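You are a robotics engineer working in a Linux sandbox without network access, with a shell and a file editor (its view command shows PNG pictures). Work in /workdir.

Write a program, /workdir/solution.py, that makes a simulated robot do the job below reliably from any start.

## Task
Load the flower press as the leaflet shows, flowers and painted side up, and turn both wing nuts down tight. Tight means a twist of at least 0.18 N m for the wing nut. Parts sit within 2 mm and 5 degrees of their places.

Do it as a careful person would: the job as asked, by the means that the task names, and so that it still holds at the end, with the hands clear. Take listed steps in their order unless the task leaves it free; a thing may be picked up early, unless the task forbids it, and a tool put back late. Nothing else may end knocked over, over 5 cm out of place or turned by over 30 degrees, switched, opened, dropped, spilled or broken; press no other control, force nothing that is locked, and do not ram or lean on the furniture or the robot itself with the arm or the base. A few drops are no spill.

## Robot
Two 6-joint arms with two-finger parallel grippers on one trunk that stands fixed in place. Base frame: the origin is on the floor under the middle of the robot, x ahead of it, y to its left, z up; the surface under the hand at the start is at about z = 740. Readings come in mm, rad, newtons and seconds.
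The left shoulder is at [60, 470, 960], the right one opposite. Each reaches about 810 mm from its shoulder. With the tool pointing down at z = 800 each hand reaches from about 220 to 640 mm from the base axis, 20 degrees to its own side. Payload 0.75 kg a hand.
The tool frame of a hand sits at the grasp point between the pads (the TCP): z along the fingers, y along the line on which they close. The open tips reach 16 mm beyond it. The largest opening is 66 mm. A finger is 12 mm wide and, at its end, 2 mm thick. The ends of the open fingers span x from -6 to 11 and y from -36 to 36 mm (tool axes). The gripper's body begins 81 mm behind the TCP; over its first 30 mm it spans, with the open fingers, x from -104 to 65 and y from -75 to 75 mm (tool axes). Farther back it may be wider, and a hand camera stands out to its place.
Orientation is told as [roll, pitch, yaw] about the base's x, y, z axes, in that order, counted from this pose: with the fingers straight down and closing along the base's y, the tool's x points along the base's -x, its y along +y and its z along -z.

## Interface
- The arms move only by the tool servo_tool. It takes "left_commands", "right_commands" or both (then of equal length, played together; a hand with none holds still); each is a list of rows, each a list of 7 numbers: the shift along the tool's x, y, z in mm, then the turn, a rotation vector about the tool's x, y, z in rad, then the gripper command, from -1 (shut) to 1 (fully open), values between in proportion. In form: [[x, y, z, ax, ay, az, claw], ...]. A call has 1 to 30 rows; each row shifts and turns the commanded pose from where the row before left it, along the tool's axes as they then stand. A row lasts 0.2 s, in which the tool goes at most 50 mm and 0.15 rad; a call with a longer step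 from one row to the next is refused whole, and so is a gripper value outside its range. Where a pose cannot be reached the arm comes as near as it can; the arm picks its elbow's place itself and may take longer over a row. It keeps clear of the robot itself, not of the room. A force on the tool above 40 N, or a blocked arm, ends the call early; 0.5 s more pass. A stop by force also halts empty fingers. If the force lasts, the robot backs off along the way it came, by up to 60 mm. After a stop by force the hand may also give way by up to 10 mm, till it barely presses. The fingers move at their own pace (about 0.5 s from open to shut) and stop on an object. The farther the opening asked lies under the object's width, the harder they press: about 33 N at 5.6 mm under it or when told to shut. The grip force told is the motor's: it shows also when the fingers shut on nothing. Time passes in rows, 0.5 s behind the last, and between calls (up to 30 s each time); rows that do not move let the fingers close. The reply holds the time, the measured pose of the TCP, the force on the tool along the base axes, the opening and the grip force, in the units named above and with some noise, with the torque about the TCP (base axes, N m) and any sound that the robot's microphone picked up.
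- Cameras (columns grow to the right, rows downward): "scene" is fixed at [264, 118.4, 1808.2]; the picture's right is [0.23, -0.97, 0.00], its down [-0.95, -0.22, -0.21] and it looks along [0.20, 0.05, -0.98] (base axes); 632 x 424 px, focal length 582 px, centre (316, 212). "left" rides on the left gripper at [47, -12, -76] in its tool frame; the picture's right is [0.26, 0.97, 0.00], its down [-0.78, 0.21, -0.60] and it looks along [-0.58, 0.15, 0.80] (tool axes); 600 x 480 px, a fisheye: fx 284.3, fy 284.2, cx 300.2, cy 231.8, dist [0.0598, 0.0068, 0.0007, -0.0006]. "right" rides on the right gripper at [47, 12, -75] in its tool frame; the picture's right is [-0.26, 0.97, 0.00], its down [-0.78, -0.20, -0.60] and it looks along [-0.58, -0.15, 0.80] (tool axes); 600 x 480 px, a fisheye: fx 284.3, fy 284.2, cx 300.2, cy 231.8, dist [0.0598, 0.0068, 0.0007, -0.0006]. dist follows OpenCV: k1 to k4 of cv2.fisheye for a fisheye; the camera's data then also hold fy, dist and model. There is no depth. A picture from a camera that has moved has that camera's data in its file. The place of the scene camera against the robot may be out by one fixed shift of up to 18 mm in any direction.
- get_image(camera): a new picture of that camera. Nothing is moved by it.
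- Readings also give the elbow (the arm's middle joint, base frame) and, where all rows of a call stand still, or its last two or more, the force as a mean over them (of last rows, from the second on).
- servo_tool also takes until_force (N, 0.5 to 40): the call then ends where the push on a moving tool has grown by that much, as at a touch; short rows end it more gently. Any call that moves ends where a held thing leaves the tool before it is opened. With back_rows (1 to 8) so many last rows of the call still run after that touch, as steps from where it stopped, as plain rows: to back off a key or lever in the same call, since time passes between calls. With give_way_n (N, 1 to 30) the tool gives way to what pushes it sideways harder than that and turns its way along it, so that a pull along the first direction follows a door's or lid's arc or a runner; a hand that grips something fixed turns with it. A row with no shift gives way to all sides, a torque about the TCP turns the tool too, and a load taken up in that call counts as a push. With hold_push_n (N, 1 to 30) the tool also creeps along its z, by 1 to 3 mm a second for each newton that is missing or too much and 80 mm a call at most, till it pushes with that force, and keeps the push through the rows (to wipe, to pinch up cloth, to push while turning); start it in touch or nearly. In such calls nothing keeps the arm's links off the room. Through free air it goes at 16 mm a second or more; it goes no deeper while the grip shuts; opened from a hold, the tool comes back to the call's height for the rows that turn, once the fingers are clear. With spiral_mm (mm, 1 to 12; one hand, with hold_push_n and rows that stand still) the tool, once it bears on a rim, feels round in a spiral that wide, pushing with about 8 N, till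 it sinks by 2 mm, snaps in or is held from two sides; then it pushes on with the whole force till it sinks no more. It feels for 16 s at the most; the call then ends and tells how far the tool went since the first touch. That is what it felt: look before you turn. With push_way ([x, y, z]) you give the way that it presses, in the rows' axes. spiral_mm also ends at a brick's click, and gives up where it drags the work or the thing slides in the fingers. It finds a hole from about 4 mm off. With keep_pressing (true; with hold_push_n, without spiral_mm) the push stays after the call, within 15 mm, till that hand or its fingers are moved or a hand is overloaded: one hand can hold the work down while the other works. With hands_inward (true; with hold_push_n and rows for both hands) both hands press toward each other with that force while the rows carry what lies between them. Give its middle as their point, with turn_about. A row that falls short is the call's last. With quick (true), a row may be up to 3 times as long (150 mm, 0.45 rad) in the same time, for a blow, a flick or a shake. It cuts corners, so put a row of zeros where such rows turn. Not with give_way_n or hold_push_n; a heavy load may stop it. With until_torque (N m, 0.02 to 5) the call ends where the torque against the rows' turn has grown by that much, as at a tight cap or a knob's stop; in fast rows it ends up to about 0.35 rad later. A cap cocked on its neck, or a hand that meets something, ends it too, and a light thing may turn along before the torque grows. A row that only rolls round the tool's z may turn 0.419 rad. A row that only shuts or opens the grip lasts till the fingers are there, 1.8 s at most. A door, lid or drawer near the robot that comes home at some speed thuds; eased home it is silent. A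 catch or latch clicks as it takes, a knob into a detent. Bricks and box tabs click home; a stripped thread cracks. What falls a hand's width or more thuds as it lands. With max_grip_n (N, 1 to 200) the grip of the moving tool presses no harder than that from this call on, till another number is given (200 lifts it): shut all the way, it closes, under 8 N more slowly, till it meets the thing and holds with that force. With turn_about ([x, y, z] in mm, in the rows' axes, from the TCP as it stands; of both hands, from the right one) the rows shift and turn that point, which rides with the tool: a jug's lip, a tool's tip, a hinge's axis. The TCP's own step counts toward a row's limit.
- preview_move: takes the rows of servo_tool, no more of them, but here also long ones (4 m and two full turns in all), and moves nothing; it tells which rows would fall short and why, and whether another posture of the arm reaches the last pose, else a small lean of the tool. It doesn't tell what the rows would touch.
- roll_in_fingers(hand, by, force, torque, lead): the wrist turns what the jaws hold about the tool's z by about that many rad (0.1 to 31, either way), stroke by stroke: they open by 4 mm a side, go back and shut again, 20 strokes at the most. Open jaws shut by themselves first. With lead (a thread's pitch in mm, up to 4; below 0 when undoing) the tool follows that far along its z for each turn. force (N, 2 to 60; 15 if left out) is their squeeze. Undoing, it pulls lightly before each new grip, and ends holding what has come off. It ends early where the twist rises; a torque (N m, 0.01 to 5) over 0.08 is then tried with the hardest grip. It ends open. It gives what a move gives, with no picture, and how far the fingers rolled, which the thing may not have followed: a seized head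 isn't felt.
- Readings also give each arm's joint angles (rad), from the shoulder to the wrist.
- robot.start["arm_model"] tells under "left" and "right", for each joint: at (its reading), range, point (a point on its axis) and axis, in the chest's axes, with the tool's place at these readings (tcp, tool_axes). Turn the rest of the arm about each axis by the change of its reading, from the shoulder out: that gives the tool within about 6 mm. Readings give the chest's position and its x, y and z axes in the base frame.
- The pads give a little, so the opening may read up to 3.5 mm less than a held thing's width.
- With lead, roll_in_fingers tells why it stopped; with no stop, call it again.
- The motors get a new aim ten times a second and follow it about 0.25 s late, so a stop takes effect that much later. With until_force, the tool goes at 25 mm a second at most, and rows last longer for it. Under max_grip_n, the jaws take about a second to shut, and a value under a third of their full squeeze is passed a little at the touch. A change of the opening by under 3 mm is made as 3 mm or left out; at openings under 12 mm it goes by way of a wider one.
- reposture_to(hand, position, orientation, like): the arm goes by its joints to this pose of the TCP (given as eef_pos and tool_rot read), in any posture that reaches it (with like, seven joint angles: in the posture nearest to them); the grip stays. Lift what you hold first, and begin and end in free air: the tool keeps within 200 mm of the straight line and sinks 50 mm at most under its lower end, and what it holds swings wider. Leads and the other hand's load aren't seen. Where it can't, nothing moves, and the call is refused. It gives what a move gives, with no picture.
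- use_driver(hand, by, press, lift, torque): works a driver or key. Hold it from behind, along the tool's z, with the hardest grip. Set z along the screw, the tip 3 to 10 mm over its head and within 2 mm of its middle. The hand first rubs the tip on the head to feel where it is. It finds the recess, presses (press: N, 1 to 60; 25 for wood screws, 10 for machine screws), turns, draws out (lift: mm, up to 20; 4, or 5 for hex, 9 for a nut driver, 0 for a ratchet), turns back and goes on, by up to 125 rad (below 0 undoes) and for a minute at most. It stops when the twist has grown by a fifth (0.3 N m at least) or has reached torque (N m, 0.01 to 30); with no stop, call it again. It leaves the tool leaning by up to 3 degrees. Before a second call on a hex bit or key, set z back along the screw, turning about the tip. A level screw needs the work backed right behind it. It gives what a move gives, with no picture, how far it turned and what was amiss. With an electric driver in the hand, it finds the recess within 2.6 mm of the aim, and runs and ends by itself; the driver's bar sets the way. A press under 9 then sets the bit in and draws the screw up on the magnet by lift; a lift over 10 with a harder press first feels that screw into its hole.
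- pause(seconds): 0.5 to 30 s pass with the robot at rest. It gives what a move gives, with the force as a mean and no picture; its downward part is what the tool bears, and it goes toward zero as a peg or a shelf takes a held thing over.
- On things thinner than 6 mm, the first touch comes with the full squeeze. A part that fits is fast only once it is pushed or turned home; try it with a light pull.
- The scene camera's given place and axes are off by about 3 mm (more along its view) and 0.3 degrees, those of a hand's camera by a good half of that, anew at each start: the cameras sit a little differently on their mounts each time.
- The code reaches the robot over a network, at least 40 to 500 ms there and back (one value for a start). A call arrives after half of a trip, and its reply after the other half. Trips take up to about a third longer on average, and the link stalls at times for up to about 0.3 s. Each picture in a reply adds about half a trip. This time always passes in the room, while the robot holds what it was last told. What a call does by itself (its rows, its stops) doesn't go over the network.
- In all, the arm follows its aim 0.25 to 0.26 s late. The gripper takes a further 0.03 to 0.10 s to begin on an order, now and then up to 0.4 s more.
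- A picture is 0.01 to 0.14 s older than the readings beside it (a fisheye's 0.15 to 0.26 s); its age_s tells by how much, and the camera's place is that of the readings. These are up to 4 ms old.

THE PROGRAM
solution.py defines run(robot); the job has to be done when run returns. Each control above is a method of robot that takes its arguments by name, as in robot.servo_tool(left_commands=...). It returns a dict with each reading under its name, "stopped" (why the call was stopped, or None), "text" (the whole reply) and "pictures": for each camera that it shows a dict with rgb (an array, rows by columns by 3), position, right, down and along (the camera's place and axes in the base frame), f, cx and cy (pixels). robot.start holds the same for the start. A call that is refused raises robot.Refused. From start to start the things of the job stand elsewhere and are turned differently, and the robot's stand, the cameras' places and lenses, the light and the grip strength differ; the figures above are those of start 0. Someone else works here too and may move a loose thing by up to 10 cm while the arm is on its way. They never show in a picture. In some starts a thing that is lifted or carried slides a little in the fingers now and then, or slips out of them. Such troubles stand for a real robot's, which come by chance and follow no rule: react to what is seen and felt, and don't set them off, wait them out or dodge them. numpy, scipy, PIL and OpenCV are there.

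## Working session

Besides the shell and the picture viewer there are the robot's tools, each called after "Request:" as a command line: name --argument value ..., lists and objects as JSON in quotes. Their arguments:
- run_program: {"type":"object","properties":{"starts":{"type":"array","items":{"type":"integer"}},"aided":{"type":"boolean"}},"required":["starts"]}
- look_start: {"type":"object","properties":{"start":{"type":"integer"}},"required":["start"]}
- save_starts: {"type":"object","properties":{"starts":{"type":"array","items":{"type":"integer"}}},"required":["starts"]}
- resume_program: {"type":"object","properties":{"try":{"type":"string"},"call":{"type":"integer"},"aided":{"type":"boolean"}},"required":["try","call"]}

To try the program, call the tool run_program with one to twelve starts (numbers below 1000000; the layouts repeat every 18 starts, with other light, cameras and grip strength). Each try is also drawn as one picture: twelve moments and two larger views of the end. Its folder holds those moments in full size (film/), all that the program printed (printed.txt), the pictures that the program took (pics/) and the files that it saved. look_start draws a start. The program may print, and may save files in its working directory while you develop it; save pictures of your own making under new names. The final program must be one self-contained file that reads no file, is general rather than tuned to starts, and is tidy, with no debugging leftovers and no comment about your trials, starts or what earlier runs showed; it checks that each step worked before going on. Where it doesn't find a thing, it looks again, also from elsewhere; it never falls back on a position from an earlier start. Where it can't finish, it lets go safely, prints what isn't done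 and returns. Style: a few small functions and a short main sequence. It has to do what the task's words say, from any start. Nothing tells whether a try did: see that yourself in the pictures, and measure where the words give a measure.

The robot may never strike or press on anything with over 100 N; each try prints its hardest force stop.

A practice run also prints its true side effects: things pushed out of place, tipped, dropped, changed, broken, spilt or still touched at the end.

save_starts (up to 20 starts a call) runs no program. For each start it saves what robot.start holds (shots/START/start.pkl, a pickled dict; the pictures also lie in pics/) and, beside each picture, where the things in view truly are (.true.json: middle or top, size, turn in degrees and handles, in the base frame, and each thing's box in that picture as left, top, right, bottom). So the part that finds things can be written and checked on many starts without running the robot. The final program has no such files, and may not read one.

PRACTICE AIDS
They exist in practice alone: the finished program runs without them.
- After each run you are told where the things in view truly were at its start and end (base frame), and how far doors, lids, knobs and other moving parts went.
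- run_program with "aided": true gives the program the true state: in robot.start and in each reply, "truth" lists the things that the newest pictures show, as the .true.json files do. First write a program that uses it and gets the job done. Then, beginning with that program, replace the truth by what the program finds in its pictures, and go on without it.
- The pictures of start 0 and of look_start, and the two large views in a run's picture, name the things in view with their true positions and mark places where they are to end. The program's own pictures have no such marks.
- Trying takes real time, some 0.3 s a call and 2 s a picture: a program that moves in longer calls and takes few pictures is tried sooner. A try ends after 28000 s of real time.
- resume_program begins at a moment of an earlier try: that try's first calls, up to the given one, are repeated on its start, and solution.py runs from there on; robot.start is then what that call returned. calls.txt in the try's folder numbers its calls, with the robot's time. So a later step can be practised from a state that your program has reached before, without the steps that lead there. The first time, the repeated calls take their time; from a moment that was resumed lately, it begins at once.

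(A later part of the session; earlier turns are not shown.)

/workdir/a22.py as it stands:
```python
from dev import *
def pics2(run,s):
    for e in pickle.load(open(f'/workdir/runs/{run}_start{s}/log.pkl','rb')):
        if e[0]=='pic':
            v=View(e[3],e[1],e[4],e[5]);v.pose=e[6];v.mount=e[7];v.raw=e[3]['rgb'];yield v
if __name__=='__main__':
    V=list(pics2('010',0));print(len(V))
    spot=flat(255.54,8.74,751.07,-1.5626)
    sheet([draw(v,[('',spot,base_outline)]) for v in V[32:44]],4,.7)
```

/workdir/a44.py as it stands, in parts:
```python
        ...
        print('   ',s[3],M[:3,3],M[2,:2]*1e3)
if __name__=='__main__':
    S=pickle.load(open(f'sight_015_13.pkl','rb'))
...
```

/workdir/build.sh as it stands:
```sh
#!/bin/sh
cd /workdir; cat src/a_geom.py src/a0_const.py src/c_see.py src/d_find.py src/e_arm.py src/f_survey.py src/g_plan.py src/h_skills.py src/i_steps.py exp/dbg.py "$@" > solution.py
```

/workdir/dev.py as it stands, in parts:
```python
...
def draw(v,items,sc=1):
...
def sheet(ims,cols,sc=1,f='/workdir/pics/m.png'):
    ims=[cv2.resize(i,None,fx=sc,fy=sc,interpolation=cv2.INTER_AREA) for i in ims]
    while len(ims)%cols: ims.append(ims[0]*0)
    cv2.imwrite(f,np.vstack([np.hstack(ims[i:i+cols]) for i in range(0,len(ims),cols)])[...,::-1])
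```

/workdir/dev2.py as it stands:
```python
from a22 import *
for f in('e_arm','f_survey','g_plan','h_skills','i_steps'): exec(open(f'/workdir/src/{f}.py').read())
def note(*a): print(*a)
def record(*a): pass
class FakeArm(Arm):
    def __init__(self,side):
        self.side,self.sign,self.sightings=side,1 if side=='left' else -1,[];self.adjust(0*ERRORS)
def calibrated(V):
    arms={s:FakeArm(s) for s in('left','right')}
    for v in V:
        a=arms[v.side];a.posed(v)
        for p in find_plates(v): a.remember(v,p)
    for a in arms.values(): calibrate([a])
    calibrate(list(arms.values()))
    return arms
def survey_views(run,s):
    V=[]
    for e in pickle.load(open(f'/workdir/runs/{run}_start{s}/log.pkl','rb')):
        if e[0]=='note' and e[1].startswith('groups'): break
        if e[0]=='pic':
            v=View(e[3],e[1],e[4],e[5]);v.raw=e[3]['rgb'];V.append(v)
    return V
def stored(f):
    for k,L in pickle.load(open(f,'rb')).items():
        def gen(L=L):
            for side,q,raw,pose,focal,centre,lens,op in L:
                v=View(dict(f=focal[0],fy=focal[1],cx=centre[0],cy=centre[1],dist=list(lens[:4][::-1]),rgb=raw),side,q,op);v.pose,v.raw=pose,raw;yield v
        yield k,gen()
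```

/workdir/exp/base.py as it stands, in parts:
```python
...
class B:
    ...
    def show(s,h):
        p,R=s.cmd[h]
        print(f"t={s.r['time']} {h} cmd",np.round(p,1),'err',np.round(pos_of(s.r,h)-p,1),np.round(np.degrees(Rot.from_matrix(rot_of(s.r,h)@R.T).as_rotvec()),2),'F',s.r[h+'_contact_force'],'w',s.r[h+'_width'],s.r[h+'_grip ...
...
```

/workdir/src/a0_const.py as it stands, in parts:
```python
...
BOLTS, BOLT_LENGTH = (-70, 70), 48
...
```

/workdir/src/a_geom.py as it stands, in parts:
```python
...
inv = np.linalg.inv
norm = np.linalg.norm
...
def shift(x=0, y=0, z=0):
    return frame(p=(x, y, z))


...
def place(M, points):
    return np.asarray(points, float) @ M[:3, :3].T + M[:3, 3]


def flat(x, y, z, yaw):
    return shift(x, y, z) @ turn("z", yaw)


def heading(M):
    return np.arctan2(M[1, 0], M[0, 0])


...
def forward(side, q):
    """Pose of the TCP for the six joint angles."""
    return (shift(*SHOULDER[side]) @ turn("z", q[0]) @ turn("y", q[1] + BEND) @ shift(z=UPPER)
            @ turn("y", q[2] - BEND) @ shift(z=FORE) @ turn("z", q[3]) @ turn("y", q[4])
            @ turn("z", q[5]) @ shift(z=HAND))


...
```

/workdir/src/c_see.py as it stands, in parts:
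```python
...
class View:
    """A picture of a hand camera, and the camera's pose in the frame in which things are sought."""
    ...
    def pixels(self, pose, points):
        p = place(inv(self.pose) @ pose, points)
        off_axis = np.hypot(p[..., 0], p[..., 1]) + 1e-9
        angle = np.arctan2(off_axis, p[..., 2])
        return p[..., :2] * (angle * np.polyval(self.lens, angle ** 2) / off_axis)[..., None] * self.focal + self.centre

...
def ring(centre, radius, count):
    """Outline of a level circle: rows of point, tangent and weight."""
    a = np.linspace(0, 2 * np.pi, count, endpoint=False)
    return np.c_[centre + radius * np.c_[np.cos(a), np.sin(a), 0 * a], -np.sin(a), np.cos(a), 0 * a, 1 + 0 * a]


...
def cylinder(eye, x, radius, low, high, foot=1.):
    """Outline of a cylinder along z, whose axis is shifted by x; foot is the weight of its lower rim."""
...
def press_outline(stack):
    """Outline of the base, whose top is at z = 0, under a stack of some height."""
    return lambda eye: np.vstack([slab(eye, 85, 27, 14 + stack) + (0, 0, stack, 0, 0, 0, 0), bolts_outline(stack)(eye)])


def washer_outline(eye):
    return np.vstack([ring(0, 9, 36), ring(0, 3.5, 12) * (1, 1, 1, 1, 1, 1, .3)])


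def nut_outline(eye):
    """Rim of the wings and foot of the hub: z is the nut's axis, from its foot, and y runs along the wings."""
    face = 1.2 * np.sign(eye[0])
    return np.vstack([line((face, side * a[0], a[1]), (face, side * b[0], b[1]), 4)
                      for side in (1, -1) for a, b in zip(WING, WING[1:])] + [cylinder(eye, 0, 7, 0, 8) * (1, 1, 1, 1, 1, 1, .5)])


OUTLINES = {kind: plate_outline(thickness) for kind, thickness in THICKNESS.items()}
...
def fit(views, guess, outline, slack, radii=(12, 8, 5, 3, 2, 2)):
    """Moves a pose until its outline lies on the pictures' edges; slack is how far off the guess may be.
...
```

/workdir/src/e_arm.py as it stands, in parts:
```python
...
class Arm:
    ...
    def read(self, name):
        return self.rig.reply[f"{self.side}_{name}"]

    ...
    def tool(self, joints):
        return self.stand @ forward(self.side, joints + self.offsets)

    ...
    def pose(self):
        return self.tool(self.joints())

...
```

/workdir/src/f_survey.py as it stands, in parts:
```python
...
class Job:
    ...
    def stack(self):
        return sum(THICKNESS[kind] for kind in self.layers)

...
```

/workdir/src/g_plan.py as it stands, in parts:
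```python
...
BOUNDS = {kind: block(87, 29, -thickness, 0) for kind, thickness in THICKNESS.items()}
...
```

```bash
cd /workdir && grep "SUNK\|TROUB\|^press\|STEP\|lined" runs/016_start8/notes.txt | cut -c1-150 | head -42;  sed -n '/STEP add_washer/,$p' runs/016_start8/notes.txt | cut -c1-150
```

```text
STEP stand_nuts t 130.7 call 65
STEP bring_base t 244.8 call 112
STEP add_layer pad t 306.1 call 142
press [ 0.19 -1.5   0.83 -2.89 -5.78  7.41] [-0.02  0.08 -0.03  0.2   0.    0.36] 0.81 0.74
lined up 2 [-0.17 -0.   -0.17  0.08] [6.57 5.39]
SUNK pad [5.5  5.01] [-4.2, 6.4, -1.2]
press [-0.42  0.14  0.56  0.27  0.69 -1.  ] [ 0.    0.    0.01 -0.25 -0.05  1.32] 0.79 0.69
STEP add_layer daisy t 358.9 call 175
press [-1.44 -0.34  0.33  1.74  1.54 -7.17] [ 0.1  -0.17 -0.03 -0.09 -0.01 -3.65] 0.81 0.61
lined up 3 [-0.25 -0.08  0.24 -0.05] [5.96 4.55]
SUNK daisy [8.35 7.46] [3.7, 4.8, 0.4]
press [ 1.16 -0.95  0.37 -3.64  0.18 -3.96] [ 0.02  0.49 -0.07 -0.14 -0.78 -0.7 ] 0.79 0.71
STEP add_layer pad t 419.6 call 208
press [ 0.47 -0.24  0.76 -4.2   0.4   8.39] [ 0.13  0.68 -0.06 -0.17 -0.44  1.67] 0.71 0.67
lined up 6 [-0.14 -0.17 -0.34 -0.21] [6.63 5.06]
SUNK pad [6.79 5.87] [-2.6, 3.3, -1.2]
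press [-2.   -0.93  0.29 -3.51  1.64  1.27] [ 0.04  0.36  0.03 -0.07 -0.09  0.47] 0.77 0.69
STEP add_layer violet t 483.2 call 244
press [-0.69 -0.27  0.58 -5.67  1.04 -2.26] [ 0.25  0.37 -0.   -0.09  0.19  1.31] 0.81 0.71
lined up 1 [ 0.11 -0.06  0.01  0.08] [4.37 3.9 ]
SUNK violet [5.11 5.31] [-2.7, 4.5, -3.0]
press [-1.03  0.29  1.05  2.17  0.36 -0.25] [-0.12 -0.18 -0.03 -0.18  0.18 -1.13] 0.81 0.65
STEP add_layer pad t 529.7 call 274
press [-0.56 -0.02  0.59  2.55 -2.06 -3.16] [ 0.4  -0.51 -0.01 -0.05 -0.37 -6.21] 0.83 0.61
lined up 1 [ 0.26 -0.1   0.22 -0.13] [5.35 4.29]
SUNK pad [7.34 5.98] [-1.7, -2.7, -1.3]
press [ 2.24 -0.34  0.08  0.82 -1.36 -0.96] [ -0.15  -0.96  -0.     0.04  -0.02 -11.47] 0.72 0.62
STEP add_layer fern t 588.0 call 306
press [-1.5   1.19  0.21  0.3  -2.66 11.3 ] [-0.07 -0.22  0.03 -0.11  0.05 -1.85] 0.84 0.8
lined up 4 [ 0.25 -0.03  0.04 -0.08] [6.37 5.16]
SUNK fern [6.27 5.17] [-1.0, -4.7, -0.3]
press [ 1.26 -0.51  0.11  0.63 -0.96 -6.4 ] [ 0.54  0.03  0.01 -0.16  0.15  2.51] 0.76 0.63
STEP add_layer pad t 639.7 call 339
press [-0.24  0.33  0.59 -0.65 -3.05  3.98] [-0.2   0.33 -0.02 -0.3  -0.03  5.96] 0.77 0.69
lined up 0 [ 0.16 -0.22 -0.24 -0.22] [6.22 4.88]
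SUNK pad [7.57 7.78] [0.3, -2.4, -3.2]
press [-3.18 -2.26  0.27  0.05  1.44  3.24] [-0.23 -0.76 -0.03  0.02  0.1  -8.59] 0.67 0.33
STEP add_layer board t 698.4 call 373
press [-1.37  0.84  0.11 -1.6   1.33  4.96] [ 0.01  0.65 -0.05 -0.07 -0.48 -4.51] 0.79 0.69
lined up 3 [ 0.31 -0.11  0.12 -0.12] [5.79 4.58]
SUNK board [7.66 5.75] [2.7, 4.5, -1.0]
press [ 4.23 -1.83  0.06 -0.28 -0.61 -4.23] [ 0.31  0.21  0.02 -0.05  0.11 -2.98] 0.83 0.65
STEP add_washer -70 t 765.0 call 409
plan ('left', 'washer', array([368.,  47., 756.]), 0.0, np.float64(2.6), array([270.,  71., 798.]))
refit washer [ 0.45 -0.29  0.08  0.3  -3.42 -0.  ] 0.81
refit washer [ 0.05 -0.19  0.12  0.16 -3.37 -0.  ] 0.78
at grasp [-0.51 -0.34  0.64 -0.01  0.84  0.44]
width 17.3 12.2
in hand washer [   1.52   -0.09    0.14   -3.33 -112.22   -0.17] 0.54 17.3
in hand washer [ 0.11 -0.07 -0.01 -1.18 -6.17 -0.11] 0.6 17.3
press [ 6.24 -0.14  0.02 -0.09  0.46  7.11] [ 0.09  0.16  0.   -0.03  0.03 -1.13] 0.64 0.17
lined up 2 [-0.21 -0.22] [3.99]
in hand washer [  0.6    0.13   0.15   5.45 108.88   0.33] 0.4 17.3
SUNK washer [2.44] [-2.3, 4.6, -0.4]
in hand washer [ -0.98  -0.1    0.04   1.82 105.26  -0.07] 0.41 17.3
press [-6.22  0.05  0.03 -0.16 -1.58  1.65] [-0.43  0.41 -0.   -0.08 -0.1  -2.85] 0.69 0.58
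lined up 1 [0.05 0.25] [4.64]
in hand washer [-0.58  0.05  2.04  1.51  6.39 -0.13] 0.34 17.3
SUNK washer [5.03] [-0.9, 3.1, -1.2]
in hand washer [-0.05  0.04  0.05  0.19  7.08  0.01] 0.26 17.3
TROUBLE the washer is not in the fingers
in hand washer [-0.13  0.14 -0.01  0.28  6.23 -0.  ] 0.27 17.3
STEP add_washer -70 t 832.0 call 450
plan ('left', 'washer', array([369.,  47., 756.]), 0.0, np.float64(2.3), array([270.,  71., 798.]))
refit washer [-0.93 -0.22  0.03 -0.77 -1.37 -0.  ] 0.81
refit washer [ 0.73  0.29  0.11 -1.14 -3.83 -0.  ] 0.76
at grasp [ 0.17 -0.59 -0.02  1.47 -0.88 -1.15]
width 17.2 12.1
in hand washer [   2.68   -0.25    0.56   -3.93 -106.52   -0.18] 0.56 17.2
in hand washer [ -0.24  -0.02   1.34  -2.09 -32.03  -0.05] 0.59 17.2
press [-0.88 -0.66  0.01  0.06 -0.54  1.97] [-0.09 -0.03  0.   -0.   -0.    0.18] 0.63 0.35
lined up 0 [0.11 0.11] [3.6]
in hand washer [  0.63  -0.16  -2.32  -2.11 -25.86  -0.1 ] 0.53 16.9
SUNK washer [2.32] [-1.7, 4.9, -0.6]
in hand washer [   1.1    -0.05   -0.18   -0.99 -117.91   -0.04] 0.48 16.9
press [ 2.96  0.32  0.01 -0.    0.54  2.08] [ 0.12 -0.07  0.    0.01  0.03  0.49] 0.6 0.1
lined up 6 [-0.05 -0.39] [5.64]
in hand washer [  0.55   0.35  -0.01  -0.75 -97.91  -0.28] 0.65 17.0
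SUNK washer [2.35] [-2.8, 5.5, 0.9]
in hand washer [  1.23  -0.     0.05  -0.77 -98.37  -0.37] 0.61 17.0
press [-1.27 -0.14 -0.2   0.11 -0.02 -0.89] [ 0.23 -0.16  0.    0.03  0.04  1.14] 0.66 0.16
lined up 2 [-0.25 -0.3 ] [5.65]
in hand washer [ 0.02  0.11 -0.22 -0.38  2.31 -0.23] 0.62 16.8
SUNK washer [2.09] [-4.7, 10.1, 1.1]
in hand washer [-0.66 -0.12 -0.5  -0.52 95.05 -0.17] 0.62 16.8
press [-0.17  0.03  0.34 -0.2   0.13 -3.41] [ 0.21  0.28  0.   -0.05  0.04 -1.93] 0.7 0.35
lined up 3 [-0.18  0.09] [4.64]
in hand washer [  0.59   0.16   0.42   0.03 -95.67  -0.05] 0.6 16.8
SUNK washer [6.21] [6.1, -10.3, 0.4]
in hand washer [-0.09  0.03  0.08  0.1   3.78 -0.  ] 0.63 16.8
STEP add_washer 70 t 918.5 call 513
plan ('right', 'washer', array([395., -44., 756.]), 0.0, np.float64(2.8), array([268., -70., 798.]))
refit washer [ 1.66  0.25 -0.09  0.18 -3.07  0.  ] 0.81
refit washer [ 0.49  0.43  0.02 -0.55  1.32 -0.  ] 0.75
at grasp [-0.15  0.03  0.59 -3.98 -0.75  0.19]
width 17.3 12.6
in hand washer [  0.6    0.16   0.38   1.4  -91.21   0.1 ] 0.51 17.3
in hand washer [ 0.19  0.09  0.07  3.04 -1.5   0.27] 0.59 17.3
press [-7.02 -0.56 -0.   -0.02  0.33  0.7 ] [ 0.26 -0.21 -0.    0.04  0.08 -1.45] 0.74 0.15
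lined up 4 [-0.27 -0.11] [5.06]
in hand washer [   0.62   -0.07   -0.02    1.72 -107.12    0.18] 0.23 16.9
TROUBLE the washer is not in the fingers
in hand washer [  1.16   0.08   0.27  -0.66 106.14   0.02] 0.17 16.9
STEP add_washer 70 t 976.5 call 544
plan ('right', 'washer', array([393., -44., 756.]), 0.0, np.float64(2.9), array([267., -63., 798.]))
refit washer [-3.42 -2.09  0.04  0.81  0.57 -0.  ] 0.26
TROUBLE the washer is not where it was
```

```bash
cd /workdir && cat > show.py <<'E'
"""show.py RUN START 'note prefix' nth count [crop x0 y0 x1 y1 scale cols]: pictures (with the fits made on them) after the nth such note"""
from dev2 import *
def entries(run,s): return pickle.load(open(f'/workdir/runs/{run}_start{s}/log.pkl','rb'))
def shots(L,prefix,nth=0):
    i=[k for k,e in enumerate(L) if e[0]=='note' and e[1].startswith(prefix)][nth] if prefix else 0
    out=[]
    for e in L[i:]:
        if e[0]=='pic': out.append([e,[]])
        if e[0]=='fit' and out: out[-1][1].append(e[1:])
    return out
def view(e):
    v=View(e[3],e[1],e[4],e[5]);v.pose=e[6];v.mount=e[7];v.raw=e[3]['rgb'];v.tool=v.pose@inv(v.mount);return v
def outline_of(k): return OUTLINES[k] if isinstance(k,str) else press_outline(k)
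if __name__=='__main__':
    a=sys.argv;S=shots(entries(a[1],a[2]),a[3],int(a[4]))
    idx=eval(a[5]);idx=range(idx) if isinstance(idx,int) else idx
    x0,y0,x1,y1,sc,cols=[float(x) for x in a[6:]] or (0,0,600,480,.7,3)
    ims=[]
    for k in idx:
        e,F=S[k];im=draw(view(e),[('',p,outline_of(kk)) for kk,p in F],max(sc,1));z=max(sc,1)
        im=im[int(y0*z):int(y1*z),int(x0*z):int(x1*z)].copy();cv2.putText(im,str(k),(3,16),0,.6,(255,255,0),2);ims.append(im)
    sheet(ims,int(cols),min(sc,1))
E
python show.py 016 8 'STEP add_washer' 0 12 200 130 440 330 1.6 4
```

```text
(no output)
```

View /workdir/pics/m.png

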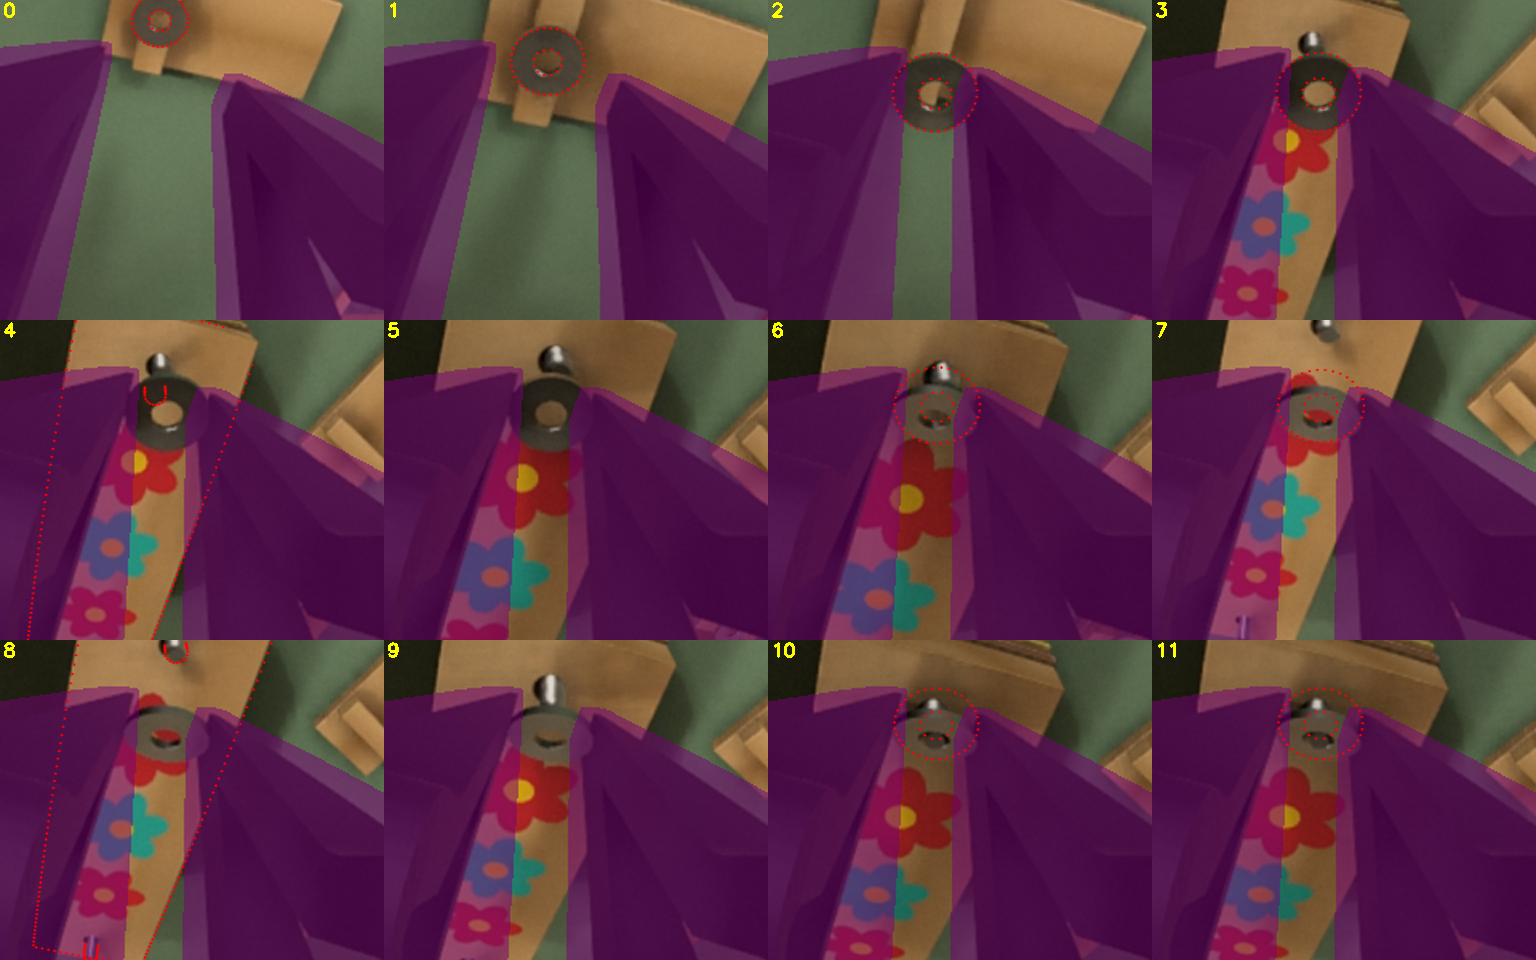

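```bash
cd /workdir && cat > a49.py <<'E'
from show import *
L=entries('016',8);S=shots(L,'STEP add_washer');S2=shots(L,'STEP add_washer',2)
def crop(e,c,r=22,sc=8):
    return cv2.resize(e[3]['rgb'][c[1]-r:c[1]+r,c[0]-r:c[0]+r],None,fx=sc,fy=sc,interpolation=cv2.INTER_CUBIC)
ims=[crop(S[3][0],(300,165)),crop(S[7][0],(307,140)),crop(S[5][0],(305,160)),crop(S[2][0],(303,188),32,5.5),crop(S[3][0],(303,188),32,5.5),crop(S[1][0],(303,168),32,5.5),crop(S2[3][0],(303,168),32,5.5),crop(S2[6][0],(303,178),32,5.5)]
sheet(ims,4)
E
python a49.py
```

```text
(no output)
```

View /workdir/pics/m.png

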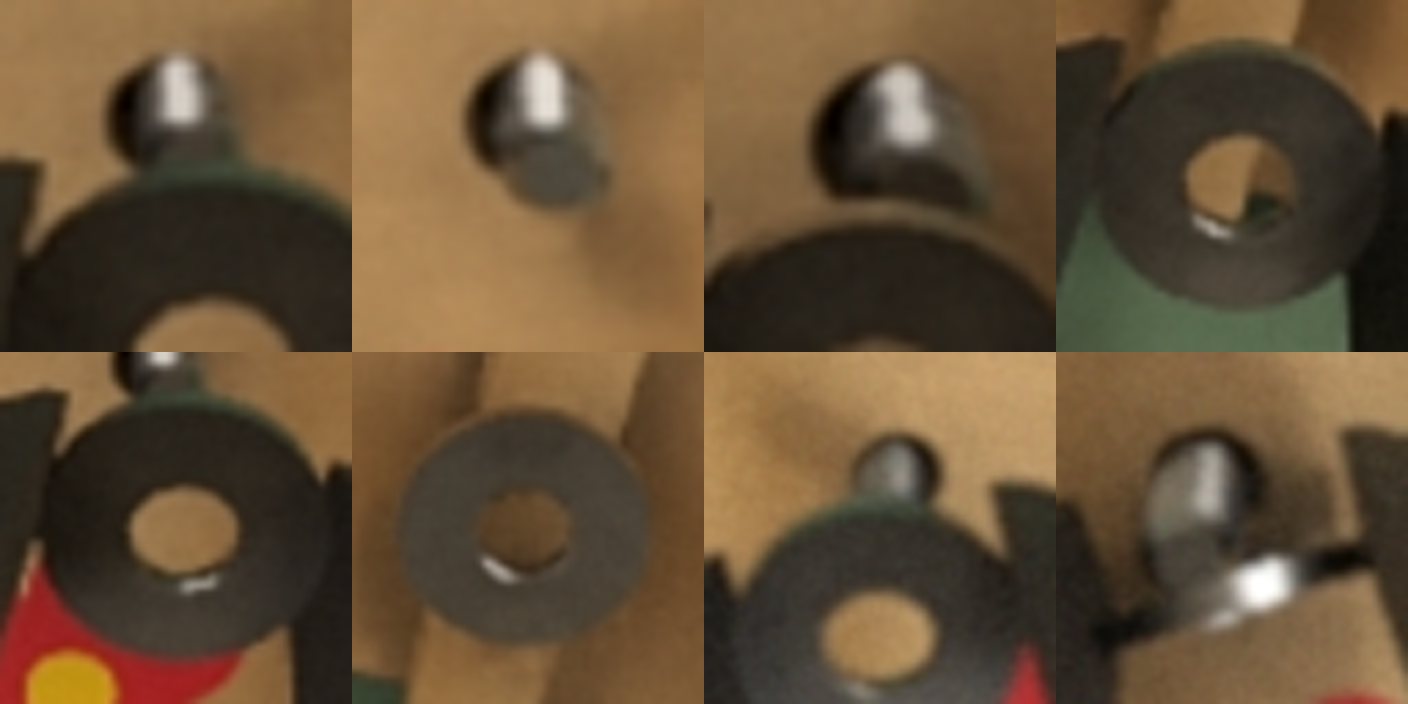

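```bash
cd /workdir && sed -n '/STEP add_washer/,$p' runs/016_start13/notes.txt | cut -c1-150 | grep -v "^refit\|^at grasp\|^width"; python show.py 016 13 'STEP bring_base' 0 3; cp pics/m.png pics/m1.png; python show.py 016 11 'STEP bring_base' 0 '[0,2,3]'; python - <<'E'
import cv2,numpy as np
cv2.imwrite('/workdir/pics/m.png',np.vstack([cv2.imread('/workdir/pics/m1.png'),cv2.imread('/workdir/pics/m.png')]))
E
```

```text
STEP add_washer -70 t 825.2 call 444
plan ('left', 'washer', array([392., 109., 756.]), 0.0, np.float64(3.1), array([267., -71., 798.]))
in hand washer [  0.25  -0.23   0.78   1.49 -60.39   0.01] 0.69 17.3
in hand washer [   1.5    -0.13    0.41   -2.23 -101.23   -0.25] 0.57 17.3
press [ 0.11 -0.6   0.48 -0.03 -0.15  1.62] [-0.04 -0.03  0.   -0.    0.02  0.22] 0.64 0.4
lined up 2 [-0.24  0.15] [7.18]
in hand washer [  0.28  -0.04  -0.24  -2.26 -15.42  -0.33] 0.45 17.3
SUNK washer [4.59] [4.3, -7.7, 0.8]
in hand washer [  0.21  -0.04  -0.22  -2.38 -13.85  -0.36] 0.45 17.3
STEP add_washer 70 t 882.1 call 475
plan ('left', 'washer', array([530., 106., 756.]), 0.4444444444444444, np.float64(3.4), array([264.,  69., 798.]))
in hand washer [  2.46   0.26  -2.71  -5.69 -46.95   1.05] 0.61 17.3
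in hand washer [-1.11  0.16 -0.13 -0.43 92.12  0.13] 0.67 17.3
press [1.31 0.73 1.21 0.53 1.48 2.37] [ 0.1  -0.11 -0.    0.03  0.03 -0.79] 0.65 0.7
lined up 0 [0.08 0.23] [4.66]
stopped left stopped in row 11 (left hand): the held thing left the tool; the commanded pose is now the measured one []
in hand washer [-0.67 -0.    2.03 -0.    2.63 -0.02] 0.11 6.8
TROUBLE the washer is not in the fingers
in hand washer [-0.74 -0.    2.04 -0.01  2.91 -0.02] 0.11 6.8
STEP add_washer 70 t 930.0 call 502
plan ('left', 'washer', array([529., 107., 756.]), 0.4444444444444444, np.float64(3.4), array([263.,  71., 798.]))
TROUBLE the washer is not where it was
```

View /workdir/pics/m.png

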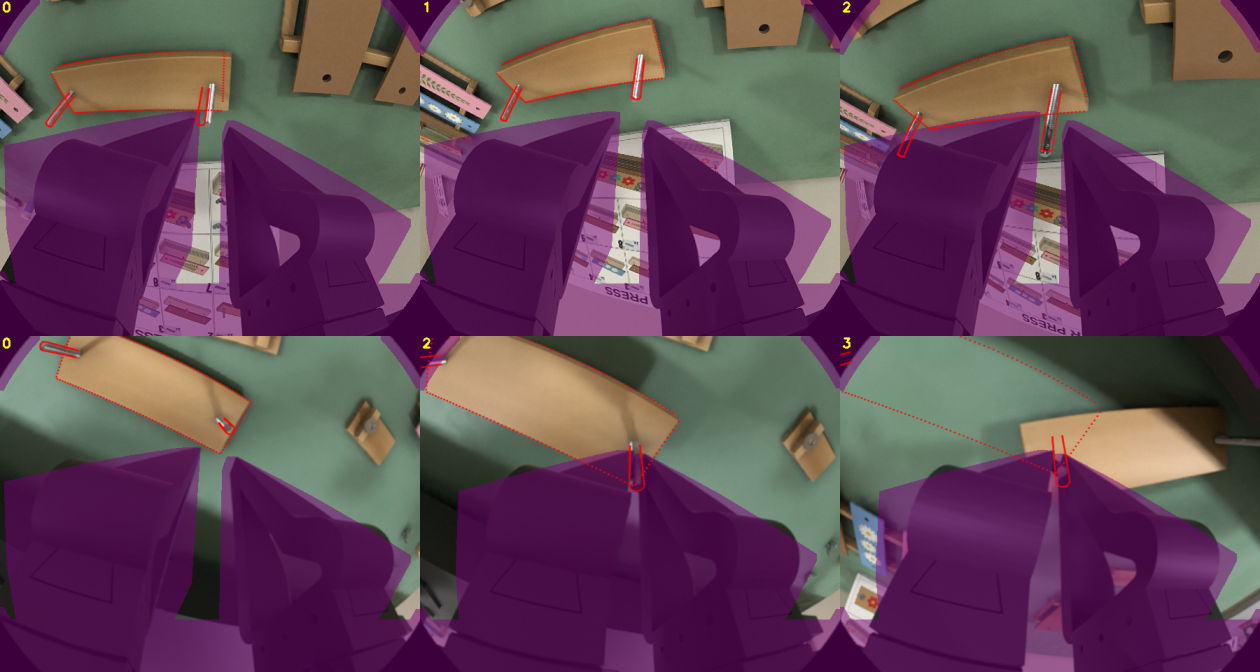

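```bash
cd /workdir && python - <<'E'
from show import *
L=entries('016',11);S=shots(L,'STEP bring_base')
a,b=view(S[2][0]),view(S[3][0]);held=inv(a.tool)@S[2][1][0][1]
print(a.joints,b.joints)
for t in np.linspace(0,1,6):
    M=forward('left',a.joints+t*(b.joints-a.joints))@inv(forward('left',a.joints))@a.tool@held
    print(round(heading(M),2),place(M,BOUNDS['base']).min(0))
E
python show.py 016 4 'STEP stand_nuts' 0 8 200 70 420 270 1.7 4
```

```text
[-0.74  0.28  2.05 -0.03  0.77  2.06] [-1.07  0.53  1.62 -0.04  0.94 -1.39]
1.59 [289.55 207.92 767.44]
2.22 [196.77 158.51 767.43]
2.84 [148.18 119.77 767.27]
-2.82 [140.08  38.29 766.63]
-2.2 [173.16 -63.81 766.27]
-1.57 [ 247.65 -106.72  766.2 ]
```

View /workdir/pics/m.png

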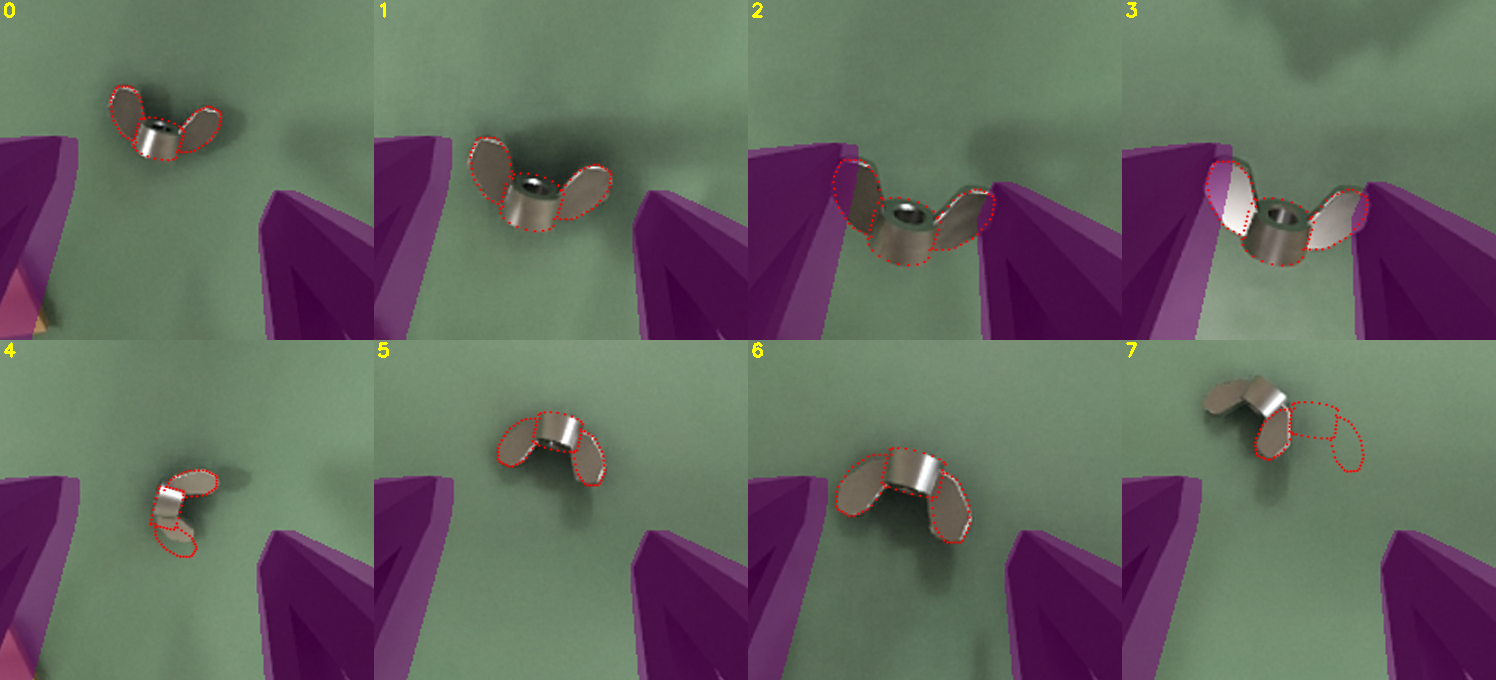

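```bash
cd /workdir
python - <<'E'
def sub(f,a,b,n=1):
    s=open(f).read(); assert a in s,(f,a); open(f,'w').write(s.replace(a,b) if n==0 else s.replace(a,b,n))
def between(f,a,b,new):
    s=open(f).read();i=s.index(a);j=s.index(b,i) if b else len(s);open(f,'w').write(s[:i]+new+s[j:])
c='src/c_see.py'
between(c,'def washer_outline','def nut_outline','''def tip_outline(stack):
    """Outline of the end of one bolt that stands out of the stack."""
    return lambda eye: np.vstack([cylinder(eye, 0, 3, stack + 1, BOLT_LENGTH - .5, 0) * (1, 1, 1, 1, 1, 1, .5), ring((0, 0, BOLT_LENGTH), 2.8, 20)])


def washer_outline(eye):
    """Of each of its two walls, the rim that shows against the ground."""
    rows = np.vstack([ring(0, 9, 40), ring(0, 3.5, 20)])
    rows[:, 2] = -2 * ((rows[:, :2] @ eye[:2] > 0) == (np.arange(60) < 40))
    return rows


''')
E
cat > a50.py <<'E'
from show import *
ims=[]
def zoom(v,items,at,r=26,sc=6):
    u=v.pixels(np.eye(4),at).astype(int);im=draw(v,items,sc);v2=cv2.resize(v.raw,None,fx=sc,fy=sc,interpolation=cv2.INTER_CUBIC)
    red=(im[...,0]>200)&(im[...,1]<60);v2[red]=(255,0,0)
    return v2[(u[1]-r)*sc:(u[1]+r)*sc,(u[0]-r)*sc:(u[0]+r)*sc]
for s in (8,13):
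    S=shots(entries('016',s),'STEP add_washer');n=0
    for k,(e,F) in enumerate(S):
        for kk,p in F:
            v=view(e)
            if kk=='washer' and n<4 and k in(1,2,3):
                q,_,m=fit([v],flat(*p[:3,3],0),washer_outline,(2,2,2,.02,.02,.01),(4,3,2,2));print('washer',(inv(v.tool)@q)[:3,3],q[2,3].round(1),q[2,:2],round(m,2));n+=1
                ims.append(zoom(v,[('',q,washer_outline)],q[:3,3],32,5))
            if kk==37:
                b=min(BOLTS,key=lambda b:norm((p@shift(b))[:2,3]-v.tool[:2,3]))
                q,_,m=max((fit([v],p@shift(b+d),tip_outline(37),(2,2,.2,.001,.001,.001),(4,3,2,2)) for d in(-6,0,6)),key=lambda f:f[2]);print(s,k,'tip',(inv(p@shift(b))@q)[:3,3],round(m,2))
                ims.append(zoom(v,[('',q,tip_outline(37))],place(q,(0,0,44)),20,8))
sheet(ims[:15],5,.9)
E
python a50.py
```

```text
washer [ 2.44 -0.09 28.37] 755.4 [-0.  0.] 0.82
washer [ 2.98  0.4  10.47] 784.4 [ 0. -0.] 0.68
washer [ 2.2   0.68 12.5 ] 831.5 [-0.    0.01] 0.8
8 4 tip [-7.77 -1.33 -0.  ] 0.37
8 8 tip [-0.14 -0.03 -0.  ] 0.54
8 17 tip [-0.73 -0.38  0.  ] 0.28
8 21 tip [-6.9  0.9 -0. ] 0.33
8 25 tip [ 6.33 -2.12 -0.  ] 0.35
8 29 tip [ 0.55  0.59 -0.  ] 0.42
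8 38 tip [ 8.73  0.58 -0.01] 0.39
washer [ 1.92 -1.46 30.73] 755.6 [0. 0.] 0.75
washer [ 3.59 -0.05 10.97] 785.2 [-0. -0.] 0.67
washer [ 2.73  0.25 12.9 ] 832.5 [-0. -0.] 0.74
13 4 tip [-0.26 -0.04  0.  ] 0.44
13 13 tip [ 0.09 -0.3  -0.  ] 0.6
```

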